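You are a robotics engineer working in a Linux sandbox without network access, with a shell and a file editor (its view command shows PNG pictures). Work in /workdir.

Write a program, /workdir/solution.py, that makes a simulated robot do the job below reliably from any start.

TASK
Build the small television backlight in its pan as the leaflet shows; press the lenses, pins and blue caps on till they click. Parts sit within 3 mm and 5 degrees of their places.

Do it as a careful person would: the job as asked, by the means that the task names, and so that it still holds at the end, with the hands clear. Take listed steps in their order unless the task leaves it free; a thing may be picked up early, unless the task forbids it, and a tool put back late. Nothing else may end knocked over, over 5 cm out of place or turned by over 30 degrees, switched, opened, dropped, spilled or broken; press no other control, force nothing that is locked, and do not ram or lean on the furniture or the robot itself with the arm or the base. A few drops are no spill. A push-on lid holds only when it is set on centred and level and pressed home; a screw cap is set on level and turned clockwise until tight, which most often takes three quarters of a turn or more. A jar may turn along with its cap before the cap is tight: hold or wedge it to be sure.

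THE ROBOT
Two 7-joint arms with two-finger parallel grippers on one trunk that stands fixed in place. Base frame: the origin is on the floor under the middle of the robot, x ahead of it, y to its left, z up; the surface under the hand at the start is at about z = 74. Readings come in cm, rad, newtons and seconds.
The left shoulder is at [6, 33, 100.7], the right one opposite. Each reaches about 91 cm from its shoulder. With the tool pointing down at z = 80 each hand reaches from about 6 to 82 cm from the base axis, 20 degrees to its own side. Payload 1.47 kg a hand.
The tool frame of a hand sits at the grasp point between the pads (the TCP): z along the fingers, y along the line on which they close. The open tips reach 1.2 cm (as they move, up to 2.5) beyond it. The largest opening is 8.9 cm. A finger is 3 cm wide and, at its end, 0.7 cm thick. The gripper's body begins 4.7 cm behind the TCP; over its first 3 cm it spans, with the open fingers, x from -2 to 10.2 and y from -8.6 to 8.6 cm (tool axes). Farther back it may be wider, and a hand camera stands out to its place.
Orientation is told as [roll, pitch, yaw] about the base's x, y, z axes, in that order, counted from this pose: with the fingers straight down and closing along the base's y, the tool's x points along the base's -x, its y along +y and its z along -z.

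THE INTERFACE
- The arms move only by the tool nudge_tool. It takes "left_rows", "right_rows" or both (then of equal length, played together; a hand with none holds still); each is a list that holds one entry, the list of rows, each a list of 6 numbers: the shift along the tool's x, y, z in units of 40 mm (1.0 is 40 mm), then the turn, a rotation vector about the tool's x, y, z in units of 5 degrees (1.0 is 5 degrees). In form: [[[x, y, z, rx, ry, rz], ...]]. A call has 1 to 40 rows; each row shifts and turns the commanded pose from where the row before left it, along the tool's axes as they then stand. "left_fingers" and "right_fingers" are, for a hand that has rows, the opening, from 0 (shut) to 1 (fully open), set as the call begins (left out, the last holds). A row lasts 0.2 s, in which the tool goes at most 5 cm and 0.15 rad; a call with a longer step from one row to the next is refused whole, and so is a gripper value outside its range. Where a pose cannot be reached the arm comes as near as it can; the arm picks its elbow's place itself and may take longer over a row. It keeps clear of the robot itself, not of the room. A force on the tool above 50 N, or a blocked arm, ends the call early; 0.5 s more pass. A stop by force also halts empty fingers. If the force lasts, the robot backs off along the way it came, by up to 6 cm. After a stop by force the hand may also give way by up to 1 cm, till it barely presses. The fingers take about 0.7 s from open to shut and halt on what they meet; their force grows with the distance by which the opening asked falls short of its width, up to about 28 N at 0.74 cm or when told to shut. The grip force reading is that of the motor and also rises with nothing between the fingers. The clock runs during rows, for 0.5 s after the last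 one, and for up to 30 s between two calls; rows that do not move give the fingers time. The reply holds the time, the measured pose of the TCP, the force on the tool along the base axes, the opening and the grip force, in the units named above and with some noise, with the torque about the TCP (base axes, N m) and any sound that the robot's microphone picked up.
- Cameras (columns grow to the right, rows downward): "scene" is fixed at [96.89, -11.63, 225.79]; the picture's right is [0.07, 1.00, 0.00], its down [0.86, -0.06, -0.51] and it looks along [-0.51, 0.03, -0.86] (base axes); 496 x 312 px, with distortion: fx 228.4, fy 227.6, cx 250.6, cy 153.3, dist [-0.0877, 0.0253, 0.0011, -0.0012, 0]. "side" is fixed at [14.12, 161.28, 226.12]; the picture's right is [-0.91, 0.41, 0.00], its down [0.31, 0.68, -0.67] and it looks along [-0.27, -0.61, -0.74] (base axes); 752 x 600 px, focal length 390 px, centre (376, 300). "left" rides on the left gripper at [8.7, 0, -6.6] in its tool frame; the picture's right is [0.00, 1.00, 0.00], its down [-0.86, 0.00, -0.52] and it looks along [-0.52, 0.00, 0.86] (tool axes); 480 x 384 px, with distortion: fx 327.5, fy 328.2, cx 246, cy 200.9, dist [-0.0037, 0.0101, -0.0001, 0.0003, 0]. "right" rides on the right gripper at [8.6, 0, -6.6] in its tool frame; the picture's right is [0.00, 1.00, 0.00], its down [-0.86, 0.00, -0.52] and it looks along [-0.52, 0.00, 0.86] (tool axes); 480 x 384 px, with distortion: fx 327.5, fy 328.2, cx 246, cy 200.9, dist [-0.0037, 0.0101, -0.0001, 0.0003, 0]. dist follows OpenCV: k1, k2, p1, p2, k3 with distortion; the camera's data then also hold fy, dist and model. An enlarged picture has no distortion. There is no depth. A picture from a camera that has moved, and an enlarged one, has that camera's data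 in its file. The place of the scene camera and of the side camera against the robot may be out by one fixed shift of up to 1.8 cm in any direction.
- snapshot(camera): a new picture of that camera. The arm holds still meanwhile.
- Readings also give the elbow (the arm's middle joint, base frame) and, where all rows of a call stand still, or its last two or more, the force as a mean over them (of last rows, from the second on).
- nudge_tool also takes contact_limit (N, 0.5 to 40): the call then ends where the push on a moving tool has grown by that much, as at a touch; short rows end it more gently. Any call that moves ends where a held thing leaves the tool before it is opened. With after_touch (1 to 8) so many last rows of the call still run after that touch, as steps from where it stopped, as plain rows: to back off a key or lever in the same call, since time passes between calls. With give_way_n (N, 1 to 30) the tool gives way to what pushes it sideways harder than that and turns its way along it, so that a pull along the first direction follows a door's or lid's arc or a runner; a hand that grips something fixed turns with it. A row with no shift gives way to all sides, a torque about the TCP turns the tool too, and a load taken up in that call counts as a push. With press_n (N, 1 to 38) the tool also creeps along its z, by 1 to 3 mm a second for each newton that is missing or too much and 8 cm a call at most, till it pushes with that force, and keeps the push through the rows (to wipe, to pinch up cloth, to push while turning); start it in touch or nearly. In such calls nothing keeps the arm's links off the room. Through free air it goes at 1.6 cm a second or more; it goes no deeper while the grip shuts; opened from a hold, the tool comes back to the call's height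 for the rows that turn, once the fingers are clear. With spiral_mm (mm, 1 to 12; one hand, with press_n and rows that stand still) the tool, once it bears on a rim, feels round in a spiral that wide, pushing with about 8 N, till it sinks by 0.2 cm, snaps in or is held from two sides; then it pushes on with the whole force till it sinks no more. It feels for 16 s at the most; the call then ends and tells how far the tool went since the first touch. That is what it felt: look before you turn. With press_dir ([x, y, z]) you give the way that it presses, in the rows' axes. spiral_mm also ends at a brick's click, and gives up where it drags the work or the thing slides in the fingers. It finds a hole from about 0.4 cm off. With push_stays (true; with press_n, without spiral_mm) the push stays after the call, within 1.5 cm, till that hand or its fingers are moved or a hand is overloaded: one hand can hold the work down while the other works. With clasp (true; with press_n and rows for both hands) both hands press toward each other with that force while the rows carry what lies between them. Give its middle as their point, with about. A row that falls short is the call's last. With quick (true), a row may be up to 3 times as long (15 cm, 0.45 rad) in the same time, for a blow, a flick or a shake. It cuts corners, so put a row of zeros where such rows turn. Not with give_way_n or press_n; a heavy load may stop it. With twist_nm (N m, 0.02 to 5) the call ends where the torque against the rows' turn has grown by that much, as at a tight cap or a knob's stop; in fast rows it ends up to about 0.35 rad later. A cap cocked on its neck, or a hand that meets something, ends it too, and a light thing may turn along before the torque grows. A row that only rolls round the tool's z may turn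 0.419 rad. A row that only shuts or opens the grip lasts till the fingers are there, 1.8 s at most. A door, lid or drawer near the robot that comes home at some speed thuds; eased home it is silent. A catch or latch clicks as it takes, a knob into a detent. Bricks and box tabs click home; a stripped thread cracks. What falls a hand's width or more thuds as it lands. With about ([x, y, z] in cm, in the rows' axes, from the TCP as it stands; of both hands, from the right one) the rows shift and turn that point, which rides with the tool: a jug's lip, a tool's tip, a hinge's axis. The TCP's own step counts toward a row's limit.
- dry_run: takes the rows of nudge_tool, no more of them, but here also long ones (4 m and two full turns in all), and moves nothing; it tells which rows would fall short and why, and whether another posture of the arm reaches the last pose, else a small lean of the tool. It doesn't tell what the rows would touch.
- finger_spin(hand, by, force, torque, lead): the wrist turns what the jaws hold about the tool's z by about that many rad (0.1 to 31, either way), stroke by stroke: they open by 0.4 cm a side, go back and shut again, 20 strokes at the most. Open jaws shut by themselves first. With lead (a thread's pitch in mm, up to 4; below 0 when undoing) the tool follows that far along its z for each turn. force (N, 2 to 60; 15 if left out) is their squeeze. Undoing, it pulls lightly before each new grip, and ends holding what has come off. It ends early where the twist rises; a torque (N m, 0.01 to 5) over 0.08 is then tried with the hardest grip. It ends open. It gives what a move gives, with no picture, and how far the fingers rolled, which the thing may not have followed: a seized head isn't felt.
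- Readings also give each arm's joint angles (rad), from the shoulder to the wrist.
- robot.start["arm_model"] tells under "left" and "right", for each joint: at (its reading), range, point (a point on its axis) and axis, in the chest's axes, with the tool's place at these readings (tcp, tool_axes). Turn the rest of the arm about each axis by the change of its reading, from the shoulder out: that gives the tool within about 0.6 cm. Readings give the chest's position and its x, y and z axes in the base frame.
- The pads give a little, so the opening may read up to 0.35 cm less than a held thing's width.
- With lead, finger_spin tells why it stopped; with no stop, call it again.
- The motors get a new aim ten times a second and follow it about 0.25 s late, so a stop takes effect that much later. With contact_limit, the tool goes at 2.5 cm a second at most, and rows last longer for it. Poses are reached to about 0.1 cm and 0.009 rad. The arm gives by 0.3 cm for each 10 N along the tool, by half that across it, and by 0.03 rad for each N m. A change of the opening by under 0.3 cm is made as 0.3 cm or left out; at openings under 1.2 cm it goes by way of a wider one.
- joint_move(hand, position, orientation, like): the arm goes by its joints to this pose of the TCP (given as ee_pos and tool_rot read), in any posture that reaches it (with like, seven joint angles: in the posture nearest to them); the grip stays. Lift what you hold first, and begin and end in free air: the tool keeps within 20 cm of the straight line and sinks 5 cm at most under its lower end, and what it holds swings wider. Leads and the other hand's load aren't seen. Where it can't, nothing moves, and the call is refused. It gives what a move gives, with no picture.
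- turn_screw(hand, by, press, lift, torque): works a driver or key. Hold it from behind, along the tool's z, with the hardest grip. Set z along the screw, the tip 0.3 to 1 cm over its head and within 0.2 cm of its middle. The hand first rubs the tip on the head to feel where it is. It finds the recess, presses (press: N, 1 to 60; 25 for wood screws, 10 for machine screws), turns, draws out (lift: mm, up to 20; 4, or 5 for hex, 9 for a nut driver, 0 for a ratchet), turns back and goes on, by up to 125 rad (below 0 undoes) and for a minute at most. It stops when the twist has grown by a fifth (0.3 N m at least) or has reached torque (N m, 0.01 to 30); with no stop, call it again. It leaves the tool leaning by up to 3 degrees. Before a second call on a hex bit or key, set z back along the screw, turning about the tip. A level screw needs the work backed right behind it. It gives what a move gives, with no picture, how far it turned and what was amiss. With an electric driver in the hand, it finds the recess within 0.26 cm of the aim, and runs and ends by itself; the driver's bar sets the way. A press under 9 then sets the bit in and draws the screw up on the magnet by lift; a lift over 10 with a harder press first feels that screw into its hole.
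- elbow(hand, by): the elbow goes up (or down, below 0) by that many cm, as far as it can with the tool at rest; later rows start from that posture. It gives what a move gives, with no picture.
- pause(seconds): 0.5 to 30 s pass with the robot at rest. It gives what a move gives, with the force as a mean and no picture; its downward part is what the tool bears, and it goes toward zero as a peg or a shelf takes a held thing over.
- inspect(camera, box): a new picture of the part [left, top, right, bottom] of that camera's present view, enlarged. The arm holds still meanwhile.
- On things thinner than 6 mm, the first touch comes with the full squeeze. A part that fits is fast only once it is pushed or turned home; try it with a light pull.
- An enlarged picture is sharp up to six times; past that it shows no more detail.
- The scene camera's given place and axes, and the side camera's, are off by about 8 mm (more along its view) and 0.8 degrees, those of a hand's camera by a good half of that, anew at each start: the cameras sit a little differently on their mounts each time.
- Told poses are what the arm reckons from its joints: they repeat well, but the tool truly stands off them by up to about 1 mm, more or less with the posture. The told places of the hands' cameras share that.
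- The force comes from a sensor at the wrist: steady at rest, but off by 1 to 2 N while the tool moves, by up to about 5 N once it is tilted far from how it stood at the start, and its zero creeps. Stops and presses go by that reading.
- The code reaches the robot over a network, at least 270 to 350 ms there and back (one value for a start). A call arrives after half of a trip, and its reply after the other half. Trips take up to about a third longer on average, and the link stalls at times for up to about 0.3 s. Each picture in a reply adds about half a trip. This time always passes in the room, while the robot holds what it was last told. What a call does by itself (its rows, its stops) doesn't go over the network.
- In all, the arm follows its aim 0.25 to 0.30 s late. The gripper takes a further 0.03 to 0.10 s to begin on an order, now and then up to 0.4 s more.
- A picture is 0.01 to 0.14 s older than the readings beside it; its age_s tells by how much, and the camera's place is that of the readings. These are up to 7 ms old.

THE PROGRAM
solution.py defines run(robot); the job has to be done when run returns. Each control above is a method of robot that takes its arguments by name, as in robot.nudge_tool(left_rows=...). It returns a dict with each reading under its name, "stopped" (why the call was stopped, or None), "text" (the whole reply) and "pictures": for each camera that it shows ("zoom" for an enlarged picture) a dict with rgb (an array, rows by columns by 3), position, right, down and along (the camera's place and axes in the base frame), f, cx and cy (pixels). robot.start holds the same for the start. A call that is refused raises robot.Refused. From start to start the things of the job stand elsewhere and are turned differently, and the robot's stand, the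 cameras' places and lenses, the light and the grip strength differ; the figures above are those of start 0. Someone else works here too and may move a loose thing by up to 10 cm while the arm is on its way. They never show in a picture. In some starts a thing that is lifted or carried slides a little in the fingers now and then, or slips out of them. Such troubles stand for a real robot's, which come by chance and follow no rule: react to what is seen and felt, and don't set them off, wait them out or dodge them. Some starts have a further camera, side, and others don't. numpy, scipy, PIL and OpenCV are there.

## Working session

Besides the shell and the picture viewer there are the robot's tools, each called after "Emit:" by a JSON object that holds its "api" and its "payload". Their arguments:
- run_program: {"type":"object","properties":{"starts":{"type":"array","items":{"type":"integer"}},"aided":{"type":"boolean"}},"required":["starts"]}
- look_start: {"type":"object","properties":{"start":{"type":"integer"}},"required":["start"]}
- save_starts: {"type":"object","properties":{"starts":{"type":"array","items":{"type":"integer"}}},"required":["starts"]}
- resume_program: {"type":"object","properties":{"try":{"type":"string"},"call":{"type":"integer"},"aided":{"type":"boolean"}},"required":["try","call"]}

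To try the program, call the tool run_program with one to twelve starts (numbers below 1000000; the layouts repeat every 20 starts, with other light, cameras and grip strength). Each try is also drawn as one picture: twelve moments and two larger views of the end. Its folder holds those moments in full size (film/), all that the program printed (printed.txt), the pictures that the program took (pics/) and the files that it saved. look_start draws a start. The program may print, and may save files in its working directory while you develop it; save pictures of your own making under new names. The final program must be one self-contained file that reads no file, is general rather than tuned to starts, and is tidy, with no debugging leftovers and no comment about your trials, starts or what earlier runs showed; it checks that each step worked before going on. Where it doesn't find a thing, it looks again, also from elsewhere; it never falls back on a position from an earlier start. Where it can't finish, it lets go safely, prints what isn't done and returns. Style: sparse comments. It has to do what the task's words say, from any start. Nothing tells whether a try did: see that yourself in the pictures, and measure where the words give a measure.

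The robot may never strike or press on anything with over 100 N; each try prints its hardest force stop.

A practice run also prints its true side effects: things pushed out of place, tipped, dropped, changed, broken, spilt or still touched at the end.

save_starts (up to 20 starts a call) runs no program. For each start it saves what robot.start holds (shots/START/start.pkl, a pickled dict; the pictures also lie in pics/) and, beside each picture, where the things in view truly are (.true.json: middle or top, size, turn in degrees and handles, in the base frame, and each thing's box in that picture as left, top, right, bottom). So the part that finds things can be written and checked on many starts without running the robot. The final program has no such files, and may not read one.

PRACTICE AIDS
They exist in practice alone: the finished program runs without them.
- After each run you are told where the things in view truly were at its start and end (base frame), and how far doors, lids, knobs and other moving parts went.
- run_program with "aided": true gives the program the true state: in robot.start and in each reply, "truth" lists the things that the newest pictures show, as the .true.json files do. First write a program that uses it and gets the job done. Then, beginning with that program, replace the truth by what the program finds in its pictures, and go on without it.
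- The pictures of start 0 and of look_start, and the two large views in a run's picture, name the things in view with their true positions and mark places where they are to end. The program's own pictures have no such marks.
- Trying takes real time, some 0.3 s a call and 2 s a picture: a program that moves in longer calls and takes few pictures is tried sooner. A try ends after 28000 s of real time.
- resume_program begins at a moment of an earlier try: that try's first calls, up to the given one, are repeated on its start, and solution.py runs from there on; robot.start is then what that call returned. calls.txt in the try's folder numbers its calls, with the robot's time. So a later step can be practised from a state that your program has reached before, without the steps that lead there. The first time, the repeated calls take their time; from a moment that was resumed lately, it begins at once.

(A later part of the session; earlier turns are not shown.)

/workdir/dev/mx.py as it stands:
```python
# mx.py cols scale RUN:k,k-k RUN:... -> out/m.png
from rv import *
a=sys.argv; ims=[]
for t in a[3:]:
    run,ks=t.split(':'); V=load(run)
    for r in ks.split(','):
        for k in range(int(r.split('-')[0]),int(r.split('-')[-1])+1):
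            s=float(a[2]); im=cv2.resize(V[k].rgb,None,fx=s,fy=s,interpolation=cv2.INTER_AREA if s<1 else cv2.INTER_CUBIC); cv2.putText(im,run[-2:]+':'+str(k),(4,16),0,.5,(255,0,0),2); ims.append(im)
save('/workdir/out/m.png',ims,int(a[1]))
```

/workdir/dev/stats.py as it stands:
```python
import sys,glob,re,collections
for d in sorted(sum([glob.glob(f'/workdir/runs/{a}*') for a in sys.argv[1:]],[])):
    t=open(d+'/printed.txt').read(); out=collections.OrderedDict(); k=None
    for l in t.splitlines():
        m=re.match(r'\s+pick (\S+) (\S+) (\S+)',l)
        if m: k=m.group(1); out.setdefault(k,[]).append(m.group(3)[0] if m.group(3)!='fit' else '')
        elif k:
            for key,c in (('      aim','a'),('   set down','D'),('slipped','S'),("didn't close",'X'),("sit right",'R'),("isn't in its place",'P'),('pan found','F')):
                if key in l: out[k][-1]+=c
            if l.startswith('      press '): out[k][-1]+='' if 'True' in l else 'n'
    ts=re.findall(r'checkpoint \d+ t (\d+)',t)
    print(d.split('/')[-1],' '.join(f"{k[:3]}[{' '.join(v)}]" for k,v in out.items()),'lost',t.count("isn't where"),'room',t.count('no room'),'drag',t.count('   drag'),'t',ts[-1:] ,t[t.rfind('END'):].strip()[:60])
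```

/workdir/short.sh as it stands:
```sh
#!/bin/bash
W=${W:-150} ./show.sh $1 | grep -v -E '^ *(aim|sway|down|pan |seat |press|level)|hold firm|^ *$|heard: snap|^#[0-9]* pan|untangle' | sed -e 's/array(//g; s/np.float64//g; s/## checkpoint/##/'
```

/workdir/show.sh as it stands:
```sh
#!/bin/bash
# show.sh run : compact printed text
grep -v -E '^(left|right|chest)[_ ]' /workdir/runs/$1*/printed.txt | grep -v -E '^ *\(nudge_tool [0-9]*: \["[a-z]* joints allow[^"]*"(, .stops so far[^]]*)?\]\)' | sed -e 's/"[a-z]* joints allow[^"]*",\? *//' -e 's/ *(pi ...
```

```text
truly, at the end (base frame, cm): small backlight pan middle [69.1, -17.7, 76.3], turned -93.0 degrees; short light strip middle [68.8, -24.0, 74.9], turned -93.0 degrees; short light strip middle [69.4, -11.3, 74.9], turned -93.0 degrees; short light strip middle [69.1, -17.7, 74.9], turned 87.0 degrees; small white reflector middle [69.1, -17.7, 75.7], turned 88.0 degrees; small diffuser middle [69.1, -17.7, 76.9], turned 87.0 degrees; black panel frame middle [69.0, -17.7, 77.4], turned 87.0 degrees; blue push cap middle [75.2, -28.6, 78.5], turned 86.0 degrees; blue push cap middle [62.0, -28.0, 78.5], turned -173.0 degrees; silver tuner middle [56.6, -68.1, 74.8], turned -90.0 degrees; white tray middle [64.6, 52.5, 75.2], turned -90.0 degrees; black loudspeaker middle [65.6, -67.5, 74.9], turned -92.0 degrees; orange lens pack middle [74.6, -67.5, 75.0], turned -95.0 degrees; plate rest middle [74.6, -44.5, 75.0], turned -90.0 degrees; white spares box inner wall middle [67.1, -78.7, 74.1], turned to 0.0 degrees (shut 90.0, open 0.0); white spares box right front ear middle [56.0, -84.1, 74.1], turned to -0.0 degrees (shut 90.0, open 0.0)
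truly, parts that move: white spares box right front ear turns from 90 (shut) to 0 (open) degrees: -0 at the start, -0 to -0 on the way, -0 at the end; white spares box inner wall turns from 90 (shut) to 0 (open) degrees: 0 at the start, 0 to 0 on the way, 0 at the end; white spares box wall top turns from 90 (shut) to 0 (open) degrees: -0 at the start, -0 to -0 on the way, -0 at the end
                                                                                                                                                                                                                                                                                                                                                                                                                                                                                                                                                                                                                                                                                                                                                                                                                                                                                                                                                                                                                                                                                                                                                                                                                                                                                                                                                                                                                                                                                                                                                                                                                                                                                                                                                                                                                                                                                                                                                                                                                                                                                         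                                                                                                                                                                                                                                                                                                                                                                                                                                                                                                    END {}

start 115: the program ran to its end; ended at 982 s after 506 calls; force stops 0; side effects: none; picture: runs/032_start115/film.png
truly, at the start (base frame, cm): small backlight pan middle [65.1, -6.0, 76.3], turned -90.0 degrees; short light strip middle [57.7, 27.2, 74.6], turned -174.0 degrees; short light strip middle [45.1, -11.5, 75.4], turned -164.0 degrees; short light strip middle [55.6, -27.5, 74.2], turned -76.0 degrees; small white reflector middle [75.1, 23.5, 74.9], turned -92.0 degrees; small diffuser middle [75.7, -35.5, 76.1], turned -80.0 degrees; black panel frame middle [55.1, -32.1, 74.4], turned 90.0 degrees; round lens middle [49.2, 30.9, 75.8], turned -89.0 degrees; round lens middle [49.2, 26.9, 75.8], turned -89.0 degrees; round lens middle [49.3, 22.9, 75.8], turned -89.0 degrees; round lens middle [54.2, 31.0, 75.8], turned -89.0 degrees; round lens middle [54.2, 27.0, 75.8], turned -89.0 degrees; round lens middle [54.3, 23.0, 75.8], turned -89.0 degrees; support pin middle [69.4, 10.3, 74.5], turned 72.0 degrees; support pin middle [45.9, 6.4, 74.5], turned 10.0 degrees; blue push cap middle [73.2, 11.0, 74.6], turned 165.0 degrees
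truly, at the end (base frame, cm): small backlight pan middle [64.9, -5.6, 76.3], turned -90.0 degrees; short light strip middle [65.0, 0.8, 74.9], turned -90.0 degrees; short light strip middle [64.9, -5.6, 74.9], turned 90.0 degrees; short light strip middle [65.0, -12.0, 74.9], turned -90.0 degrees; small white reflector middle [65.0, -5.5, 75.7], turned -90.0 degrees; small diffuser middle [65.0, -5.6, 76.9], turned 90.0 degrees; black panel frame middle [64.9, -5.5, 77.4], turned 90.0 degrees; blue push cap middle [58.3, 5.0, 78.5], turned 141.0 degrees; blue push cap middle [71.5, 5.0, 78.5], turned 144.0 degrees; blue push cap middle [71.5, -16.2, 78.5], turned -27.0 degrees; silver tuner middle [51.6, -58.1, 74.8], turned -90.0 degrees; black loudspeaker middle [60.6, -57.5, 74.9], turned -92.0 degrees; white tray middle [59.6, 62.5, 75.2], turned -90.0 degrees; white spares box inner wall middle [62.1, -68.7, 74.1], turned to 0.0 degrees (shut 90.0, open 0.0); orange lens pack middle [69.6, -57.5, 75.0], turned -95.0 degrees; white spares box wall top middle [62.1, -71.4, 74.1], turned to -0.0 degrees (shut 90.0, open 0.0)
truly, parts that move: white spares box inner wall turns from 90 (shut) to 0 (open) degrees: 0 at the start, 0 to 0 on the way, 0 at the end; white spares box left front ear turns from 90 (shut) to 0 (open) degrees: -0 at the start, -0 to -0 on the way, -0 at the end; white spares box wall top turns from 90 (shut) to 0 (open) degrees: -0 at the start, -0 to -0 on the way, -0 at the end; white spares box right front ear turns from 90 (shut) to 0 (open) degrees: -0 at the start, -0 to -0 on the way, -0 at the end; white spares box front wall turns from 90 (shut) to 0 (open) degrees: -0 at the start, -0 to -0 on the way, -0 at the end
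                                                                                                                                                                                                                                                                                                                                                                                                                                                                                                                                                                                                                                                                                                                                                                                                                                                                                                                                                                                                                                                                                                                                                                                                                                                                                                                                                                                                                                                                                                                                                                                                                                                                                                                                                                                                                                                                                                                                                                                                                                                                                                                                                                                                                                                                                                                                                                                                                                                                                                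                                                                                             END {}

start 116: the program ran to its end; ended at 460 s after 230 calls; force stops 0; side effects: none; picture: runs/032_start116/film.png
truly, at the start (base frame, cm): small backlight pan middle [69.2, -16.4, 76.3], turned -87.0 degrees; short light strip middle [64.2, 7.2, 74.2], turned -1.0 degrees; short light strip middle [72.5, 6.7, 74.6], turned -97.0 degrees; short light strip middle [48.8, -25.4, 74.2], turned 22.0 degrees; small white reflector middle [72.6, 10.5, 74.9], turned -90.0 degrees; small diffuser middle [75.4, -45.2, 76.1], turned -100.0 degrees; black panel frame middle [56.6, -43.5, 74.4], turned -90.0 degrees; round lens middle [53.6, 19.5, 75.8], turned -90.0 degrees; round lens middle [53.6, 15.5, 75.8], turned -90.0 degrees; round lens middle [53.6, 11.5, 75.8], turned -90.0 degrees; round lens middle [58.6, 19.5, 75.8], turned -90.0 degrees; round lens middle [58.6, 15.5, 75.8], turned -90.0 degrees; round lens middle [58.6, 11.5, 75.8], turned -90.0 degrees; support pin middle [48.0, 5.4, 74.5], turned -15.0 degrees; support pin middle [46.6, -6.9, 74.5], turned -162.0 degrees; blue push cap middle [81.9, 4.6, 74.6], turned 92.0 degrees
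truly, at the end (base frame, cm): small backlight pan middle [69.3, -16.4, 76.3], turned -87.0 degrees; short light strip middle [69.0, -10.0, 75.0], turned -87.0 degrees; short light strip middle [69.0, -8.8, 74.7], turned 93.0 degrees; short light strip middle [69.6, -22.8, 74.9], turned 93.0 degrees; small white reflector middle [72.6, 10.2, 74.9], turned -89.0 degrees; small diffuser middle [75.4, -45.2, 76.1], turned -100.0 degrees; black panel frame middle [56.6, -43.5, 74.4], turned -90.0 degrees; blue push cap middle [81.9, 4.6, 74.6], turned 92.0 degrees; blue push cap middle [81.3, -4.8, 74.6], turned -67.0 degrees; blue push cap middle [83.0, -12.3, 74.6], turned 102.0 degrees; blue push cap middle [82.0, 0.8, 74.6], turned -32.0 degrees; strip rest middle [54.3, -16.0, 74.8], turned -90.0 degrees; white tray middle [64.6, 52.5, 75.2], turned -90.0 degrees; peg board middle [56.1, 9.5, 74.8], turned -90.0 degrees; leaflet middle [98.3, -13.4, 87.3], turned -93.0 degrees
truly, parts that move: white spares box inner wall turns from 90 (shut) to 0 (open) degrees: 0 at the start, 0 to 0 on the way, 0 at the end; white spares box right front ear turns from 90 (shut) to 0 (open) degrees: -0 at the start, -0 to -0 on the way, -0 at the end; white spares box wall top turns from 90 (shut) to 0 (open) degrees: -0 at the start, -0 to -0 on the way, -0 at the end; white spares box front wall turns from 90 (shut) to 0 (open) degrees: -0 at the start, -0 to -0 on the way, -0 at the end
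                                                                                                                                                                                                                                                                                                                                                                                                                                                                                                                                                                                                                                                                                                                                                                                                                                                                                                                                                                                                                                                                                                                                                                                                                                                                                                                                                                                                                                                                                                                                                                                                                                                                                                                                                                                                                                                                                                                                                                                                                                                                                                                                                                                                                                                                                                                                                                                                                                                                                                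         END {'strip': 1, 'lens': 6, 'reflector': 1, 'pin': 2, 'diffuser': 1, 'frame': 1, 'cap': 4}

start 117: the program ran to its end; ended at 1001 s after 525 calls; force stops 0; side effects: none; picture: runs/032_start117/film.png
truly, at the start (base frame, cm): small backlight pan middle [68.6, -16.5, 76.3], turned -100.0 degrees; short light strip middle [46.9, -24.5, 75.6], turned 140.0 degrees; short light strip middle [73.9, 5.6, 74.2], turned -102.0 degrees; short light strip middle [48.5, -46.7, 74.2], turned 17.0 degrees; small white reflector middle [70.8, 15.5, 74.9], turned -4.0 degrees; small diffuser middle [69.4, -48.4, 76.1], turned -92.0 degrees; black panel frame middle [51.7, -49.8, 74.4], turned -92.0 degrees; round lens middle [48.6, 19.5, 75.8], turned -90.0 degrees; round lens middle [48.6, 15.5, 75.8], turned -90.0 degrees; round lens middle [48.6, 11.5, 75.8], turned -90.0 degrees; round lens middle [53.6, 19.5, 75.8], turned -90.0 degrees; round lens middle [53.6, 15.5, 75.8], turned -90.0 degrees; round lens middle [53.6, 11.5, 75.8], turned -90.0 degrees; support pin middle [65.6, 9.1, 74.5], turned 107.0 degrees; support pin middle [43.2, 10.7, 74.5], turned 105.0 degrees; blue push cap middle [55.2, 24.5, 74.6], turned -71.0 degrees
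truly, at the end (base frame, cm): small backlight pan middle [68.6, -16.6, 76.3], turned -100.0 degrees; short light strip middle [69.7, -10.3, 74.9], turned -100.0 degrees; short light strip middle [68.6, -16.6, 74.9], turned -100.0 degrees; short light strip middle [67.5, -22.9, 74.9], turned 80.0 degrees; small white reflector middle [68.6, -16.6, 75.7], turned -100.0 degrees; small diffuser middle [68.7, -16.6, 76.9], turned 80.0 degrees; black panel frame middle [68.6, -16.6, 77.4], turned 80.0 degrees; blue push cap middle [76.9, -7.3, 78.5], turned -108.0 degrees; blue push cap middle [63.9, -5.0, 78.5], turned 68.0 degrees; white tray middle [59.6, 52.5, 75.2], turned -90.0 degrees; silver tuner middle [51.6, -68.1, 74.8], turned -90.0 degrees; black loudspeaker middle [60.6, -67.5, 74.9], turned -92.0 degrees; orange lens pack middle [69.6, -67.5, 75.0], turned -95.0 degrees; plate rest middle [69.4, -48.4, 75.0], turned -92.0 degrees; white spares box inner wall middle [62.1, -78.7, 74.1], turned to 0.0 degrees (shut 90.0, open 0.0); white spares box wall top middle [62.1, -81.4, 74.1], turned to -0.0 degrees (shut 90.0, open 0.0)
truly, parts that move: white spares box inner wall turns from 90 (shut) to 0 (open) degrees: 0 at the start, 0 to 0 on the way, 0 at the end; white spares box wall top turns from 90 (shut) to 0 (open) degrees: -0 at the start, -0 to -0 on the way, -0 at the end; white spares box right front ear turns from 90 (shut) to 0 (open) degrees: -0 at the start, -0 to -0 on the way, -0 at the end; white spares box front wall turns from 90 (shut) to 0 (open) degrees: -0 at the start, -0 to -0 on the way, -0 at the end; white spares box left front ear turns from 90 (shut) to 0 (open) degrees: -0 at the start, -0 to -0 on the way, -0 at the end
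                                                                                                                                                                                                                                                                                                                                                                                                                                                                                                                                                                                                                                                                                                                                                                                                                                                                                                                                                                                                                                                                                                                                                                                                                                                                                                                                                                                                                                                                                                                                                                                                                                                                                                                                                                                                                                                                                                                                                                                                                                                                                                                                                                                                                                                                                                                                                                                                                                                                                                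                                                                                             END {}

start 118: the program ran to its end; ended at 1092 s after 557 calls; force stops 0; side effects: none; picture: runs/032_start118/film.png
truly, at the start (base frame, cm): small backlight pan middle [69.7, -11.9, 76.3], turned -91.0 degrees; short light strip middle [47.9, -21.8, 74.2], turned 79.0 degrees; short light strip middle [54.9, -20.0, 75.5], turned -172.0 degrees; short light strip middle [46.4, -1.7, 74.2], turned 170.0 degrees; small white reflector middle [75.0, 9.1, 74.9], turned -2.0 degrees; small diffuser middle [75.1, -42.5, 76.1], turned -96.0 degrees; black panel frame middle [57.1, -43.3, 74.4], turned 108.0 degrees; round lens middle [53.6, 24.5, 75.8], turned -90.0 degrees; round lens middle [53.6, 20.5, 75.8], turned -90.0 degrees; round lens middle [53.6, 16.5, 75.8], turned -90.0 degrees; round lens middle [58.6, 24.5, 75.8], turned -90.0 degrees; round lens middle [58.6, 20.5, 75.8], turned -90.0 degrees; round lens middle [58.6, 16.5, 75.8], turned -90.0 degrees; support pin middle [54.2, 4.2, 75.3], turned 24.0 degrees; support pin middle [47.7, 30.7, 74.5], turned 113.0 degrees; blue push cap middle [47.8, 7.6, 74.6], turned -28.0 degrees
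truly, at the end (base frame, cm): small backlight pan middle [69.1, -12.2, 76.3], turned -91.0 degrees; short light strip middle [69.1, -12.2, 74.9], turned 90.0 degrees; short light strip middle [69.0, -18.6, 74.9], turned 90.0 degrees; short light strip middle [69.2, -5.8, 74.9], turned 89.0 degrees; small white reflector middle [69.0, -12.2, 75.7], turned -91.0 degrees; small diffuser middle [69.1, -12.2, 76.9], turned 89.0 degrees; black panel frame middle [69.1, -12.2, 77.4], turned -90.0 degrees; blue push cap middle [75.6, -22.9, 78.5], turned -89.0 degrees; blue push cap middle [62.4, -22.7, 78.5], turned 93.0 degrees; silver tuner middle [56.6, -63.1, 74.8], turned -90.0 degrees; white tray middle [64.6, 57.5, 75.2], turned -90.0 degrees; black loudspeaker middle [65.6, -62.5, 74.9], turned -92.0 degrees; orange lens pack middle [74.6, -62.5, 75.0], turned -95.0 degrees; white spares box inner wall middle [67.1, -73.7, 74.1], turned to 0.0 degrees (shut 90.0, open 0.0); white spares box right front ear middle [56.0, -79.1, 74.1], turned to -0.0 degrees (shut 90.0, open 0.0); white spares box wall top middle [67.1, -76.4, 74.1], turned to -0.0 degrees (shut 90.0, open 0.0)
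truly, parts that move: white spares box right front ear turns from 90 (shut) to 0 (open) degrees: -0 at the start, -0 to -0 on the way, -0 at the end; white spares box inner wall turns from 90 (shut) to 0 (open) degrees: 0 at the start, 0 to 0 on the way, 0 at the end; white spares box wall top turns from 90 (shut) to 0 (open) degrees: -0 at the start, -0 to -0 on the way, -0 at the end
                                                                                                                                                                                                                                                                                                                                                                                                                                                                                                                                                                                                                                                                                                                                                                                                                                                                                                                                                                                                                                                                                                                                                                                                                                                                                                                                                                                                                                                                                                                                                                                                                                                                                                                                                                                                                                                                                                                                                                                                                                                                                         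                                                                                                                                                                                                                                                                                                                                                                                                                                                                                                    END {}

start 119: the program ran to its end; ended at 996 s after 509 calls; force stops 0; side effects: none; picture: runs/032_start119/film.png
truly, at the start (base frame, cm): small backlight pan middle [68.3, -26.9, 76.3], turned 86.0 degrees; short light strip middle [45.3, -56.5, 75.1], turned -173.0 degrees; short light strip middle [68.5, -10.2, 75.3], turned 63.0 degrees; short light strip middle [50.5, -53.1, 74.7], turned -80.0 degrees; small white reflector middle [65.7, -2.5, 74.9], turned -88.0 degrees; small diffuser middle [75.4, -57.3, 76.1], turned -108.0 degrees; black panel frame middle [53.1, -57.4, 74.4], turned -81.0 degrees; round lens middle [48.6, 9.5, 75.8], turned -90.0 degrees; round lens middle [48.6, 5.5, 75.8], turned -90.0 degrees; round lens middle [48.6, 1.5, 75.8], turned -90.0 degrees; round lens middle [53.6, 9.5, 75.8], turned -90.0 degrees; round lens middle [53.6, 5.5, 75.8], turned -90.0 degrees; round lens middle [53.6, 1.5, 75.8], turned -90.0 degrees; support pin middle [52.0, -15.1, 74.5], turned 166.0 degrees; support pin middle [40.8, -11.8, 74.5], turned -166.0 degrees; blue push cap middle [48.6, -10.5, 75.4], turned -44.0 degrees
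truly, at the end (base frame, cm): small backlight pan middle [68.6, -26.7, 76.3], turned 84.0 degrees; short light strip middle [67.9, -33.1, 74.9], turned -96.0 degrees; short light strip middle [68.5, -26.7, 74.9], turned 84.0 degrees; short light strip middle [69.2, -20.3, 74.9], turned -96.0 degrees; small white reflector middle [68.6, -26.7, 75.7], turned -96.0 degrees; small diffuser middle [68.6, -26.7, 76.9], turned -96.0 degrees; black panel frame middle [68.6, -26.7, 77.4], turned 84.0 degrees; blue push cap middle [63.0, -15.6, 78.5], turned -49.0 degrees; blue push cap middle [61.0, -36.7, 78.5], turned -150.0 degrees; white tray middle [59.6, 42.5, 75.2], turned -90.0 degrees; silver tuner middle [51.6, -78.1, 74.8], turned -90.0 degrees; black loudspeaker middle [60.6, -77.5, 74.9], turned -92.0 degrees; plate rest middle [75.4, -57.3, 75.0], turned -108.0 degrees; orange lens pack middle [69.6, -77.5, 75.0], turned -95.0 degrees; white spares box inner wall middle [62.1, -88.7, 74.1], turned to 0.0 degrees (shut 90.0, open 0.0); strip rest middle [49.3, -26.0, 74.8], turned -90.0 degrees
truly, parts that move: white spares box inner wall turns from 90 (shut) to 0 (open) degrees: 0 at the start, 0 to 0 on the way, 0 at the end; white spares box left front ear turns from 90 (shut) to 0 (open) degrees: -0 at the start, -0 to -0 on the way, -0 at the end; white spares box right front ear turns from 90 (shut) to 0 (open) degrees: -0 at the start, -0 to -0 on the way, -0 at the end; white spares box front wall turns from 90 (shut) to 0 (open) degrees: -0 at the start, -0 to -0 on the way, -0 at the end
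                                                                                                                                                                                                                                                                                                                                                                                                                                                                                                                                                                                                                                                                                                                                                                                                                                                                                                                                                                                                                                                                                                                                                                                                                                                                                                                                                                                                                                                                                                                                                                                                                                                                                                                                                                                                                                                                                                                                                                                                                                                                                                                                                                                                                                                                                                                                                                                                                                                                                                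                                                                                             END {}

start 123: the program ran to its end; ended at 1135 s after 608 calls; force stops 0; side effects: none; picture: runs/032_start123/film.png
truly, at the start (base frame, cm): small backlight pan middle [71.7, -7.8, 76.3], turned -90.0 degrees; short light strip middle [53.6, -8.9, 75.6], turned -109.0 degrees; short light strip middle [57.8, -36.1, 74.2], turned -6.0 degrees; short light strip middle [60.2, -29.3, 74.2], turned -127.0 degrees; small white reflector middle [69.8, 17.1, 74.9], turned -98.0 degrees; small diffuser middle [80.7, -38.1, 76.1], turned -74.0 degrees; black panel frame middle [56.0, -38.0, 74.6], turned 98.0 degrees; round lens middle [53.6, 29.5, 75.8], turned -90.0 degrees; round lens middle [53.6, 25.5, 75.8], turned -90.0 degrees; round lens middle [53.6, 21.5, 75.8], turned -90.0 degrees; round lens middle [58.6, 29.5, 75.8], turned -90.0 degrees; round lens middle [58.6, 25.5, 75.8], turned -90.0 degrees; round lens middle [58.6, 21.5, 75.8], turned -90.0 degrees; support pin middle [48.6, 36.6, 73.5], turned 146.0 degrees; support pin middle [50.1, 13.8, 74.8], turned 131.0 degrees; blue push cap middle [64.7, 30.8, 74.6], turned 180.0 degrees
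truly, at the end (base frame, cm): small backlight pan middle [71.7, -8.2, 76.3], turned -90.0 degrees; small white reflector middle [71.8, -8.3, 75.7], turned -89.0 degrees; small diffuser middle [71.7, -8.2, 76.9], turned 90.0 degrees; black panel frame middle [71.7, -8.2, 77.4], turned -90.0 degrees; blue push cap middle [78.2, 2.5, 78.5], turned 139.0 degrees; silver tuner middle [56.6, -58.1, 74.8], turned -90.0 degrees; black loudspeaker middle [65.6, -57.5, 74.9], turned -92.0 degrees; white tray middle [64.6, 62.5, 75.2], turned -90.0 degrees; white spares box right front ear middle [56.0, -74.1, 74.1], turned to -0.0 degrees (shut 90.0, open 0.0); white spares box inner wall middle [67.1, -68.7, 74.1], turned to 0.0 degrees (shut 90.0, open 0.0); white spares box wall top middle [67.1, -71.4, 74.1], turned to -0.0 degrees (shut 90.0, open 0.0); orange lens pack middle [74.6, -57.5, 75.0], turned -95.0 degrees; white spares box front wall middle [67.1, -74.2, 74.1], turned to -0.0 degrees (shut 90.0, open 0.0); white spares box right side middle [56.0, -84.8, 74.1], turned to 0.0 degrees (shut 90.0, open 0.0); white spares box left front ear middle [78.2, -74.1, 74.1], turned to -0.0 degrees (shut 90.0, open 0.0); white spares box middle [67.1, -84.8, 74.1], turned 180.0 degrees
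truly, parts that move: white spares box right front ear turns from 90 (shut) to 0 (open) degrees: -0 at the start, -0 to -0 on the way, -0 at the end; white spares box inner wall turns from 90 (shut) to 0 (open) degrees: 0 at the start, 0 to 0 on the way, 0 at the end; white spares box wall top turns from 90 (shut) to 0 (open) degrees: -0 at the start, -0 to -0 on the way, -0 at the end; white spares box front wall turns from 90 (shut) to 0 (open) degrees: -0 at the start, -0 to -0 on the way, -0 at the end; white spares box right side turns from 90 (shut) to 0 (open) degrees: 0 at the start, 0 to 0 on the way, 0 at the end; white spares box left front ear turns from 90 (shut) to 0 (open) degrees: -0 at the start, -0 to -0 on the way, -0 at the end
                                                                                                                                                                                                                                                                                                                                                                                                                                                                                                                                                                                                                                                                                                                                                                                                                                                                                                                                                                                                                                                                                                                                                                                                                                                                                                                                                                                                                                                                                                                                                                                                                                                                                                        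                                                                                                                                                                                                                                                                                                                                                                                                                                                                                                                                                                                                                                                                                                                                                                                                                                                                                     END {}

start 124: the program ran to its end; ended at 780 s after 402 calls; force stops 0; side effects: none; picture: runs/032_start124/film.png
truly, at the start (base frame, cm): small backlight pan middle [71.3, -10.1, 76.3], turned -85.0 degrees; short light strip middle [66.7, 21.6, 75.6], turned 145.0 degrees; short light strip middle [59.9, -37.2, 74.7], turned 133.0 degrees; short light strip middle [52.7, -24.2, 74.6], turned 96.0 degrees; small white reflector middle [71.8, 17.5, 74.9], turned -87.0 degrees; small diffuser middle [81.3, -36.9, 76.1], turned -89.0 degrees; black panel frame middle [57.9, -42.4, 74.4], turned -78.0 degrees; round lens middle [53.6, 24.5, 75.8], turned -90.0 degrees; round lens middle [53.6, 20.5, 75.8], turned -90.0 degrees; round lens middle [53.6, 16.5, 75.8], turned -90.0 degrees; round lens middle [58.6, 24.5, 75.8], turned -90.0 degrees; round lens middle [58.6, 20.5, 75.8], turned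 -90.0 degrees; round lens middle [58.6, 16.5, 75.8], turned -90.0 degrees; support pin middle [84.6, -1.6, 74.5], turned -90.0 degrees; support pin middle [48.8, 6.7, 74.5], turned 113.0 degrees; blue push cap middle [84.0, 13.6, 74.6], turned 170.0 degrees
truly, at the end (base frame, cm): small backlight pan middle [71.0, -10.1, 76.3], turned -85.0 degrees; short light strip middle [70.5, -3.8, 74.9], turned 95.0 degrees; short light strip middle [71.0, -10.1, 74.9], turned 95.0 degrees; short light strip middle [71.6, -16.5, 74.9], turned 95.0 degrees; small white reflector middle [71.1, -10.1, 75.7], turned -85.0 degrees; small diffuser middle [81.3, -36.9, 76.1], turned -89.0 degrees; black panel frame middle [57.9, -42.4, 74.4], turned -79.0 degrees; round lens middle [68.3, -10.3, 75.3], turned -96.0 degrees; round lens middle [74.3, -16.2, 75.3], turned -66.0 degrees; round lens middle [67.8, -4.0, 75.3], turned -107.0 degrees; support pin middle [71.3, -13.3, 75.6], turned -179.0 degrees; blue push cap middle [64.7, 4.6, 74.6], turned -15.0 degrees; white spares box left front ear middle [78.2, -79.1, 74.1], turned to -0.0 degrees (shut 90.0, open 0.0); white spares box inner wall middle [67.1, -73.7, 74.1], turned to 0.0 degrees (shut 90.0, open 0.0); white tray middle [64.6, 57.5, 75.2], turned -90.0 degrees; white spares box wall top middle [67.1, -76.4, 74.1], turned to -0.0 degrees (shut 90.0, open 0.0)
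truly, parts that move: white spares box right side turns from 90 (shut) to 0 (open) degrees: 0 at the start, 0 to 0 on the way, 0 at the end; white spares box inner wall turns from 90 (shut) to 0 (open) degrees: 0 at the start, 0 to 0 on the way, 0 at the end; white spares box right front ear turns from 90 (shut) to 0 (open) degrees: -0 at the start, -0 to -0 on the way, -0 at the end; white spares box wall top turns from 90 (shut) to 0 (open) degrees: -0 at the start, -0 to -0 on the way, -0 at the end; white spares box front wall turns from 90 (shut) to 0 (open) degrees: -0 at the start, -0 to -0 on the way, -0 at the end; white spares box left front ear turns from 90 (shut) to 0 (open) degrees: -0 at the start, -0 to -0 on the way, -0 at the end
                                                                                                                                                                                                                                                                                                                                                                                                                                                                                                                                                                                                                                                                                                                                                                                                                                                                                                                                                                                                                                                                                                                                                                                                                                                                                                                                                                                                                                                                                                                                                                                                                                                                                                        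                                                                                                                                                                                                                                                                                                                                                                                                                                                                                                                                                                                                                                                                                                                                                                                                                                        END {'pin': 1, 'diffuser': 1, 'frame': 1, 'cap': 4}

start 129: the program ran to its end; ended at 1063 s after 562 calls; force stops 0; side effects: none; picture: runs/032_start129/film.png
truly, at the start (base frame, cm): small backlight pan middle [69.6, -13.2, 76.3], turned -92.0 degrees; short light strip middle [50.0, 2.5, 74.8], turned -108.0 degrees; short light strip middle [56.7, -40.8, 74.2], turned 111.0 degrees; short light strip middle [55.6, -37.2, 74.2], turned 136.0 degrees; small white reflector middle [75.8, 13.8, 74.9], turned -101.0 degrees; small diffuser middle [74.7, -40.1, 76.1], turned -95.0 degrees; black panel frame middle [56.4, -43.2, 74.5], turned -95.0 degrees; round lens middle [53.6, 24.5, 75.8], turned -90.0 degrees; round lens middle [53.6, 20.5, 75.8], turned -90.0 degrees; round lens middle [53.6, 16.5, 75.8], turned -90.0 degrees; round lens middle [58.6, 24.5, 75.8], turned -90.0 degrees; round lens middle [58.6, 20.5, 75.8], turned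 -90.0 degrees; round lens middle [58.6, 16.5, 75.8], turned -90.0 degrees; support pin middle [66.7, -0.2, 74.5], turned -88.0 degrees; support pin middle [56.4, 10.4, 75.3], turned -88.0 degrees; blue push cap middle [81.2, -3.8, 74.6], turned 101.0 degrees
truly, at the end (base frame, cm): small backlight pan middle [69.4, -13.0, 76.3], turned -92.0 degrees; short light strip middle [69.6, -6.6, 74.9], turned -92.0 degrees; short light strip middle [69.2, -19.4, 74.9], turned 88.0 degrees; short light strip middle [69.5, -13.0, 74.9], turned 88.0 degrees; small white reflector middle [69.5, -13.0, 75.7], turned -92.0 degrees; small diffuser middle [69.5, -13.1, 76.9], turned 88.0 degrees; black panel frame middle [69.4, -13.0, 77.4], turned -92.0 degrees; blue push cap middle [63.2, -2.2, 78.5], turned -72.0 degrees; blue push cap middle [62.5, -23.4, 78.5], turned -166.0 degrees; silver tuner middle [56.6, -63.1, 74.8], turned -90.0 degrees; white tray middle [64.6, 57.5, 75.2], turned -90.0 degrees; black loudspeaker middle [65.7, -62.5, 74.9], turned -91.0 degrees; orange lens pack middle [74.6, -62.5, 75.0], turned -95.0 degrees; white spares box inner wall middle [67.1, -73.7, 74.1], turned to 0.0 degrees (shut 90.0, open 0.0); white spares box right front ear middle [56.0, -79.1, 74.1], turned to -0.0 degrees (shut 90.0, open 0.0); white spares box wall top middle [67.1, -76.4, 74.1], turned to -0.0 degrees (shut 90.0, open 0.0)
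truly, parts that move: white spares box inner wall turns from 90 (shut) to 0 (open) degrees: 0 at the start, 0 to 0 on the way, 0 at the end; white spares box right front ear turns from 90 (shut) to 0 (open) degrees: -0 at the start, -0 to -0 on the way, -0 at the end; white spares box wall top turns from 90 (shut) to 0 (open) degrees: -0 at the start, -0 to -0 on the way, -0 at the end; white spares box front wall turns from 90 (shut) to 0 (open) degrees: -0 at the start, -0 to -0 on the way, -0 at the end
                                                                                                                                                                                                                                                                                                                                                                                                                                                                                                                                                                                                                                                                                                                                                                                                                                                                                                                                                                                                                                                                                                                                                                                                                                                                                                                                                                                                                                                                                                                                                                                                                                                                                                                                                                                                                                                                                                                                                              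                                                                                                                                                                                                                                                                                                                                                                                                                                                                                                                                                                                                                               END {}
```

```bash
cd /workdir; python3 dev/stats.py 032; ./short.sh 032_start113 | tail -40; ./short.sh 032_start116 | tail -70
```

```text
032_start112 str[a a a] len[S a a a a a a] ref[a] pin[tD a sD tD a] dif[a] fra[a] cap[a a a a] lost 0 room 0 drag 0 t ['1029'] END {}
032_start113 str[a S a] lost 0 room 11 drag 1 t ['296'] END {'strip': 1, 'lens': 6, 'reflector': 1, 'pin': 2, 'diffu
032_start114 str[X S X sD tDS tD a a a] len[a S a a a a a] ref[a] pin[tD a tD a] dif[a] fra[aFa] cap[a a tD tD a a] lost 1 room 2 drag 2 t ['1392'] END {}
032_start115 str[a a a] len[a a a a a annann] ref[a] pin[tD a tD a] dif[a] fra[a] cap[a a a a] lost 0 room 0 drag 0 t ['979'] END {}
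032_start116 str[D S a a] lost 0 room 10 drag 0 t ['452'] END {'strip': 1, 'lens': 6, 'reflector': 1, 'pin': 2, 'diffu
032_start117 str[a X a a] fra[D a] len[a a a a a a] ref[a] pin[tD a tD a] dif[a] cap[a a a a] lost 1 room 1 drag 0 t ['997'] END {}
032_start118 str[aa a a] len[a a a a a an] ref[a] pin[sD tD a sD tD a] dif[D D a] fra[Fa] cap[a a a a] lost 0 room 0 drag 0 t ['1086'] END {}
032_start119 str[a a a] len[a a a a a a] ref[a] pin[tD a tD a] dif[Fa] fra[a] cap[a a a a] lost 0 room 0 drag 0 t ['994'] END {}
032_start123 str[a S a a] fra[D a] len[an a a a a a] ref[a] pin[sD tD tD X tD tD a a] dif[a] cap[a a a a] lost 1 room 1 drag 0 t ['1131'] END {}
032_start124 str[a a sD a] len[a a a a a a] ref[a] pin[sD tD a] lost 0 room 0 drag 0 t ['770'] END {'pin': 1, 'diffuser': 1, 'frame': 1, 'cap': 4}
032_start129 str[a X a a] fra[D a] len[a a a a a a] ref[a] pin[sD tD a tD a] dif[a] cap[a a a a] lost 2 room 2 drag 0 t ['1060'] END {}
## 94 t 203 done 2
 drag strip right [ 65.37 -25.7 76.99] [-88.83 20. . ] [ 66.25 -18.69 74.15] 0
 on it [ .04 -. -.04] [.5 . .7]
#33 #34 strip .89 2 [ 66.21 -19.5 74.03] 7.27
 grounded .0
strip: there is no room for the fingers
## 108 t 236 done 2
#35 #36 strip .9 2 [ 66.18 -19.53 73.9 ] 3.31
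 grounded .0
strip: there is no room for the fingers
## 112 t 244 done 2
#37 #38 strip .88 2 [ 66.18 -19.52 73.97] 4.19
 grounded .0
strip: there is no room for the fingers
## 116 t 252 done 2
#39 #40 strip .9 2 [ 66.21 -19.49 73.92] 6.08
 grounded .0
strip: there is no room for the fingers
## 120 t 262 done 2
#41 #42 strip .89 2 [ 66.21 -19.53 74. ] 6.56
 grounded .0
strip: there is no room for the fingers
## 124 t 270 done 2
#43 #44 strip .89 2 [ 66.21 -19.5 74.05] 8.13
 grounded .0
strip: there is no room for the fingers
## 128 t 278 done 2
#45 #46 strip .89 2 [ 66.17 -19.51 73.99] 4.38
 grounded .0
strip: there is no room for the fingers
## 132 t 287 done 2
#47 #48 strip .89 2 [ 66.22 -19.53 74.09] 8.37
 grounded .0
strip: there is no room for the fingers
## 136 t 296 done 2
#49 #50 strip .89 2 [ 66.19 -19.52 73.98] 3.81
 grounded .0
strip: there is no room for the fingers
dev abort
 END {'strip': 1, 'lens': 6, 'reflector': 1, 'pin': 2, 'diffuser': 1, 'frame': 1, 'cap': 4}
 pick strip right fit 2.5 [47.9 11.9 76.8] [89. 29. .]
 short .18 True width 1.76 [-3. -1.7 6.1]
 (nudge_tool 65: ['stopped in row 8 (right hand): the held thing left the tool; the commanded pose is now the measured one'])
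strip: it slipped out of the fingers
#19 #20 #21 search strip []
#22 #23 #24 #25 #26 #27 #28 #29 #30 #31 search strip []
#32 #33 #34 #35 #36 #37 #38 #39 #40 #41 #42 #43 #44 #45 #46 #47 #48 search strip []
## 133 t 274 done 0
#49 #50 strip .93 2 [64.18 7.22 73.92] 1.47
 grounded .0
 pick strip right fit 3.1 [64.1 5.1 76.8] [89. 29. .]
 (nudge_tool 147: ['stopped in row 3 (right hand): the held thing left the tool; the commanded pose is now the measured one'])
 short .16 True width 1.76 [-.8 -1.5 .3]
#54 seated .63 pan .92 [[-.0, -.01, .12], [-.0, -.02, .12], [-.05, -.01, .01], [-.05, -.02, .01]]
## 160 t 339 done 1
#55 #56 strip .94 2 [ 48.91 -25.45 73.97] .22
 grounded .0
 pick strip right fit 3.9 [ 49. -25.7 76.7] [-68. 22. -.]
 (nudge_tool 170: ['stopped in row 3 (right hand): the held thing left the tool; the commanded pose is now the measured one'])
 short .17 True width 1.76 [ .3 .4 -.3]
#60 seated .78 pan .78 [[.0, .08, -.2], [.0, .08, -.19], [.01, .08, -.08], [.01, .08, -.07]]
## 183 t 380 done 2
#61 #62 #63 search strip [([69.1, -8.8, 74.8]), .37)]
#64 #65 strip .54 2 [69.04 -8.75 74.57] 14.34
 grounded -.08
strip: there is no room for the fingers
## 194 t 397 done 2
#66 #67 strip .54 2 [69.06 -8.78 74.55] 17.40
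 grounded -.25
 TRUE ([69.0, -8.8, 74.7], 12, 93.0)
strip: there is no room for the fingers
## 198 t 405 done 2
#68 #69 strip .57 2 [69.04 -8.74 74.56] 11.98
 grounded -.08
strip: there is no room for the fingers
## 202 t 411 done 2
#70 #71 strip .55 2 [69.05 -8.76 74.56] 14.36
 grounded -.09
strip: there is no room for the fingers
## 206 t 419 done 2
#72 #73 strip .53 2 [69.06 -8.77 74.5 ] 16.21
 grounded -.25
 TRUE ([69.0, -8.8, 74.7], 12, 93.0)
strip: there is no room for the fingers
## 210 t 425 done 2
#74 #75 strip .52 2 [69.06 -8.77 74.55] 18.21
 grounded -.25
 TRUE ([69.0, -8.8, 74.7], 12, 93.0)
strip: there is no room for the fingers
## 214 t 432 done 2
#76 #77 strip .55 2 [69.05 -8.77 74.57] 17.30
 grounded -.25
 TRUE ([69.0, -8.8, 74.7], 12, 93.0)
strip: there is no room for the fingers
## 218 t 439 done 2
#78 #79 strip .57 2 [69.05 -8.74 74.54] 9.22
 grounded -.13
strip: there is no room for the fingers
## 222 t 446 done 2
#80 #81 strip .53 2 [69.05 -8.76 74.52] 11.45
 grounded -.25
 TRUE ([69.0, -8.8, 74.7], 12, 93.0)
strip: there is no room for the fingers
## 226 t 452 done 2
#82 #83 strip .54 2 [69.06 -8.78 74.45] 12.12
 grounded -.25
 TRUE ([69.0, -8.8, 74.7], 12, 93.0)
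strip: there is no room for the fingers
dev abort
 END {'strip': 1, 'lens': 6, 'reflector': 1, 'pin': 2, 'diffuser': 1, 'frame': 1, 'cap': 4}
```

```bash
cd /workdir && ./short.sh 032_start124 | grep -n "" | sed -n '8,24p'; ./short.sh 032_start124 | tail -50
```

```text
8:## 50 t 120 done 1
9:#17 #18 strip .92 2 [ 59.82 -37.23 74.48] 6.32
10: grounded -.07
11: pick strip right fit 2.0 [ 58.7 -38.1 77.2] [45. 35. -3.]
12: short -.18 True width 1.79 [-1.6 1.1 4.9]
13:#22 seated .78 pan .92 [[-.02, .07, .06], [-.03, .07, .05], [-.01, .07, -.2], [-.01, .08, -.21]]
14:## 74 t 166 done 2
15:#23 #24 strip .92 2 [ 52.64 -24.09 74.37] 29.97
16: grounded -.08
17:#25 strip .74 2 [ 52.64 -24.1 74.4 ] 29.72
18: grounded -.07
19: pick strip left shift 24.1 [ 48.5 -24.6 76.7] [ 5. 29. 2.]
20: short .26 True width .23 [ .5 -.5 2.1]
21: set down [48.37 -1.63 76.45] [ 15. 25.04 -36.94] 57.00
22:## 97 t 211 done 2
23:#28 strip .9 2 [52.4 -2.86 74. ] 2.11
24: grounded .0
 fell short [-.9 2.82 -.17] [-.45 1.47 .37 .34 -.48 .64 .15]
 (nudge_tool 357: ['right hand out of reach, approached as far as the arm can: row 9 (row 9: the arm is stretched; short by 2.1 cm and .03 rad)'])
pin: the arm can't get there
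## 357 t 688 done 11
 (nudge_tool 358: ['right hand out of reach, approached as far as the arm can: row 1 (row 1: the arm is stretched; short by 2.2 cm and .01 rad)'])
 fell short [-1.93 .68 .73] [-.39 1.4 -.11 .42 .07 .61 .06]
 (nudge_tool 362: ['right hand out of reach, approached as far as the arm can: row 9 (row 9: the arm is stretched; short by 2.1 cm and .03 rad)'])
pin: the arm can't get there
## 362 t 698 done 11
 (nudge_tool 363: ['right hand out of reach, approached as far as the arm can: row 1 (row 1: the arm is stretched; short by 2.2 cm and .01 rad)'])
 fell short [-1.94 .67 .49] [-.39 1.38 -.1 .46 .07 .59 .06]
 (nudge_tool 367: ['right hand out of reach, approached as far as the arm can: row 9 (row 9: the arm is stretched; short by 2.2 cm and .03 rad)'])
pin: the arm can't get there
## 367 t 709 done 11
 (nudge_tool 368: ['right hand out of reach, approached as far as the arm can: row 1 (row 1: the arm is stretched; short by 2.2 cm and .01 rad)'])
 fell short [-1.95 .63 .64] [-.39 1.38 -.12 .45 .08 .59 .06]
 (nudge_tool 372: ['right hand out of reach, approached as far as the arm can: row 9 (row 9: the arm is stretched; short by 2.1 cm and .03 rad)'])
pin: the arm can't get there
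## 372 t 719 done 11
 (nudge_tool 373: ['right hand out of reach, approached as far as the arm can: row 1 (row 1: the arm is stretched; short by 2.2 cm and .03 rad)'])
 fell short [-1.88 .88 .59] [-.39 1.42 -.11 .38 .08 .64 .06]
 (nudge_tool 377: ['right hand out of reach, approached as far as the arm can: row 9 (row 9: the arm is stretched; short by 2.1 cm and .03 rad)'])
pin: the arm can't get there
## 377 t 730 done 11
 (nudge_tool 378: ['right hand out of reach, approached as far as the arm can: row 1 (row 1: the arm is stretched; short by 2.2 cm and .03 rad)'])
 fell short [-2. .7 .54] [-.39 1.45 -.12 .33 .08 .66 .06]
 (nudge_tool 382: ['right hand out of reach, approached as far as the arm can: row 9 (row 9: the arm is stretched; short by 2.1 cm and .03 rad)'])
pin: the arm can't get there
## 382 t 740 done 11
 (nudge_tool 383: ['right hand out of reach, approached as far as the arm can: row 1 (row 1: the arm is stretched; short by 2.2 cm and .01 rad)'])
 fell short [-2. .6 .67] [-.39 1.39 -.13 .43 .1 .61 .06]
 (nudge_tool 387: ['right hand out of reach, approached as far as the arm can: row 9 (row 9: the arm is stretched; short by 2.2 cm and .03 rad)'])
pin: the arm can't get there
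## 387 t 750 done 11
 (nudge_tool 388: ['right hand out of reach, approached as far as the arm can: row 1 (row 1: the arm is stretched; short by 2.2 cm and .03 rad)'])
 fell short [-2.01 .58 .66] [-.39 1.41 -.12 .41 .08 .62 .06]
 (nudge_tool 392: ['right hand out of reach, approached as far as the arm can: row 9 (row 9: the arm is stretched; short by 2.2 cm and .03 rad)'])
pin: the arm can't get there
## 392 t 760 done 11
 (nudge_tool 393: ['right hand out of reach, approached as far as the arm can: row 1 (row 1: the arm is stretched; short by 2.2 cm and .03 rad)'])
 fell short [-2. .75 .48] [-.4 1.4 -.09 .42 .06 .62 .06]
 (nudge_tool 397: ['right hand out of reach, approached as far as the arm can: row 9 (row 9: the arm is stretched; short by 2.2 cm and .03 rad)'])
pin: the arm can't get there
## 397 t 770 done 11
 (nudge_tool 398: ['right hand out of reach, approached as far as the arm can: row 1 (row 1: the arm is stretched; short by 2.2 cm and .03 rad)'])
 fell short [-1.98 .75 .46] [-.39 1.41 -.11 .41 .07 .62 .07]
 (nudge_tool 402: ['right hand out of reach, approached as far as the arm can: row 9 (row 9: the arm is stretched; short by 2.2 cm and .03 rad)'])
pin: the arm can't get there
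dev abort
 END {'pin': 1, 'diffuser': 1, 'frame': 1, 'cap': 4}
```

```bash
cd /workdir && ./show.sh 032_start113 | sed -n 1,60p | cut -c1-170; ./show.sh 032_start116 | sed -n 1,32p | cut -c1-170; ./show.sh 032_start124 | grep -n -B12 -m1 "can't get there" | cut -c1-200
```

```text
#1 #2 #3 #4 #5 #6 #7 #8 #9 #10 [('strip', [64.0, -40.0, 74.9]), ('strip', [52.3, 12.8, 74.0]), ('strip', [59.9, -19.2, 74.8]), ('pin', [69.2, 14.8, 74.8]), ('cap', [63.4,
## checkpoint 23 t 43 done 0
#11 #12 strip .88 2 [ 63.97 -39.98 74.78] .85
 level .76 [ 63.95 -39.99 74.91]
 grounded -.0
 pick strip right fit 2.1 [ 60.9 -37.2 77.7] [-43. 29. -.]
 short -.20 False width 1.80 [.1 .1 .3]
#13 hold firm .88 [-.07 .03 . ] -.62 loose .91 [-.07 .03 -.06] [-.82 .37 .3 ]
#14 hold firm .73 [-.01 -.01 . ] -.06 loose .76 [-.01 -.01 -.07] [-1.47 .13 -.77]
#15 pan .93 [-.05 .02 .03] -.05 .22
 aim [-2. 29. .] [-.01 .01 -.05] [-.01 -.11 .29]
 sway .15 [-.5 -1. 2. ]
 down .15 [ .6 -.5 .7]
#16 seated .64 pan .90 [[.03, -.01, -.13], [.03, -.01, -.13], [.01, -.01, .01], [.01, -.01, .01]]
## checkpoint 43 t 110 done 1
#17 #18 strip .93 2 [ 59.83 -19.14 74.74] 1.32
 level .87 [ 59.83 -19.13 74.81]
 grounded -.01
 pick strip right fit 3.2 [ 59.6 -22.5 77.5] [86. 15. .]
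 short -.07 False width 1.80 [-.1 -.3 .2]
#19 hold firm .87 [-.04 .01 . ] 1.33 loose .88 [-.04 . -.02] [-.96 .63 -1.63]
 (nudge_tool 55: ['stopped in row 7 (right hand): the held thing left the tool; the commanded pose is now the measured one'])
strip: it slipped out of the fingers
#20 #21 #22 search strip [(array([ 65.9, -21.2, 73.9]), .86)]
## checkpoint 62 t 141 done 1
#23 #24 strip .92 2 [ 65.94 -21.2 74.04] 7.90
 level .87 [ 65.92 -21.2 74. ]
 grounded .0
strip: there is no room for the fingers
## checkpoint 66 t 149 done 1
#25 #26 strip .92 2 [52.23 12.92 73.98] .29
 level .91 [52.23 12.92 74. ]
 grounded .0
 pick strip right fit 2.2 [52.2 10.8 76.8] [91. 29. -.]
 short .19 True width 1.76 [-1.4 -.3 4.8]
#27 hold firm .92 [-.14 -.02 . ] -.65 loose .93 [-.14 -.03 -.02] [.08 .17 .79]
#28 hold firm .78 [ . -.01 . ] -.0 loose .80 [ . -.01 -.06] [-.18 -.41 -.22]
#29 pan .94 [.03 .02 .06] .07 .11
 aim [-2. 29. -.] [.06 .01 .02] [-.49 .13 .2 ]
 sway .49 [-.8 -.6 1.9]
 down .45 [-.1 -.6 .5]
 circled .03 [-1. -1.9 5.6]
#30 seated .68 pan .93 [[.04, .07, .0], [.04, .06, .0], [-.01, .07, -.21], [-.01, .06, -.21]]
## checkpoint 90 t 195 done 2
#31 #32 strip .88 2 [ 65.89 -21.18 73.98] 4.42
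 level .86 [ 65.9 -21.17 74. ]
 grounded .0
strip: there is no room for the fingers
## checkpoint 94 t 203 done 2
 drag strip right [ 65.37 -25.7 76.99] [-88.83 20. . ] [ 66.25 -18.69 74.15] 0
 on it [ .04 -. -.04] [.5 . .7]
#33 #34 strip .89 2 [ 66.21 -19.5 74.03] 7.27
 level .86 [ 66.2 -19.5 74. ]
 grounded .0
strip: there is no room for the fingers
## checkpoint 108 t 236 done 2
#35 #36 strip .9 2 [ 66.18 -19.53 73.9 ] 3.31
 level .84 [ 66.19 -19.52 74. ]
 grounded .0
strip: there is no room for the fingers
#1 #2 #3 #4 #5 #6 #7 #8 #9 #10 [('strip', [49.0, -25.3, 73.9]), ('strip', [64.3, 7.2, 74.1]), ('strip', [72.6, 6.6, 74.7]), ('pin', [46.8, -6.2, 74.9]), ('pin', [47.8, 5.
## checkpoint 23 t 42 done 0
 untangle [-2.6 -.23 2.07 2.03 .34 .76 -.37]
#11 #12 strip .75 2 [72.59 6.64 74.36] 3.65
 level .58 [72.57 6.62 74.24]
 grounded -.27
 pick strip left fit 2.1 [70.5 6.9 77. ] [-8. 29. -.]
 short .08 True width 1.80 [.7 .6 4.2]
#13 hold firm .62 [-.12 -.03 . ] -.7 loose .73 [-.1 -.02 .22] [-.26 -3.95 .95]
 set down [48.08 16.16 76.47] [-90. 33.34 -.5 ] .00
## checkpoint 46 t 116 done 0
#14 #15 strip .93 2 [47.96 14.06 73.96] .41
 level .9 [47.96 14.07 74. ]
 grounded .0
 pick strip right fit 2.5 [47.9 11.9 76.8] [89. 29. .]
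 short .18 True width 1.76 [-3. -1.7 6.1]
#16 hold firm .90 [-.08 -.06 . ] -1.57 loose .92 [-.08 -.07 -.03] [-.39 .33 1.6 ]
#17 hold firm .72 [-.01 -. . ] -.01 loose .74 [-.01 -. -.08] [ .29 -.3 .18]
#18 pan .93 [-.07 -.08 -.06] -.01 .58
 (nudge_tool 65: ['stopped in row 8 (right hand): the held thing left the tool; the commanded pose is now the measured one'])
strip: it slipped out of the fingers
#19 #20 #21 search strip []
#22 #23 #24 #25 #26 #27 #28 #29 #30 #31 search strip []
#32 #33 #34 #35 #36 #37 #38 #39 #40 #41 #42 #43 #44 #45 #46 #47 #48 search strip []
## checkpoint 133 t 274 done 0
 untangle [ 2.04 -.8 -2.3 1.39 -.43 .7 -.3 ]
#49 #50 strip .93 2 [64.18 7.22 73.92] 1.47
 level .86 [64.17 7.22 74. ]
 grounded .0
 pick strip right fit 3.1 [64.1 5.1 76.8] [89. 29. .]
 (nudge_tool 147: ['stopped in row 3 (right hand): the held thing left the tool; the commanded pose is now the measured one'])
 short .16 True width 1.76 [-.8 -1.5 .3]
161-#76 hold firm .78 [-. -.01 . ] .0 loose .84 [-.01 -.04 -.02] [-1.27 -.86 -.76]
162-#77 pan .94 [-.06 .02 .03] -.13 .13
163- seat .86 [ .01 -.01 . ]
164- aim [35. 31. -.] [-.01 -.01 .07] [-.12 -.23 .04]
165- down .32
166- (nudge_tool 349: ['heard: snap'])
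167- pressed [ 3.8 -.9 24.5] [ 71.12 -13.41 78.09]
168- press True [ .06 -.01 .05]
169-## checkpoint 352 t 674 done 11
170- (nudge_tool 353: ['right hand out of reach, approached as far as the arm can: row 14 (row 14: the arm is stretched; short by 3.1 cm and .05 rad)'])
171- fell short [-.9 2.82 -.17] [-.45 1.47 .37 .34 -.48 .64 .15]
172- (nudge_tool 357: ['right hand out of reach, approached as far as the arm can: row 9 (row 9: the arm is stretched; short by 2.1 cm and .03 rad)'])
173:pin: the arm can't get there
```

```bash
cd /workdir/dev && python3 mx.py 4 1 032_start113:17,18,20,21,31,34 032_start116:18,19,20,21,54,62
```

```text
(no output)
```

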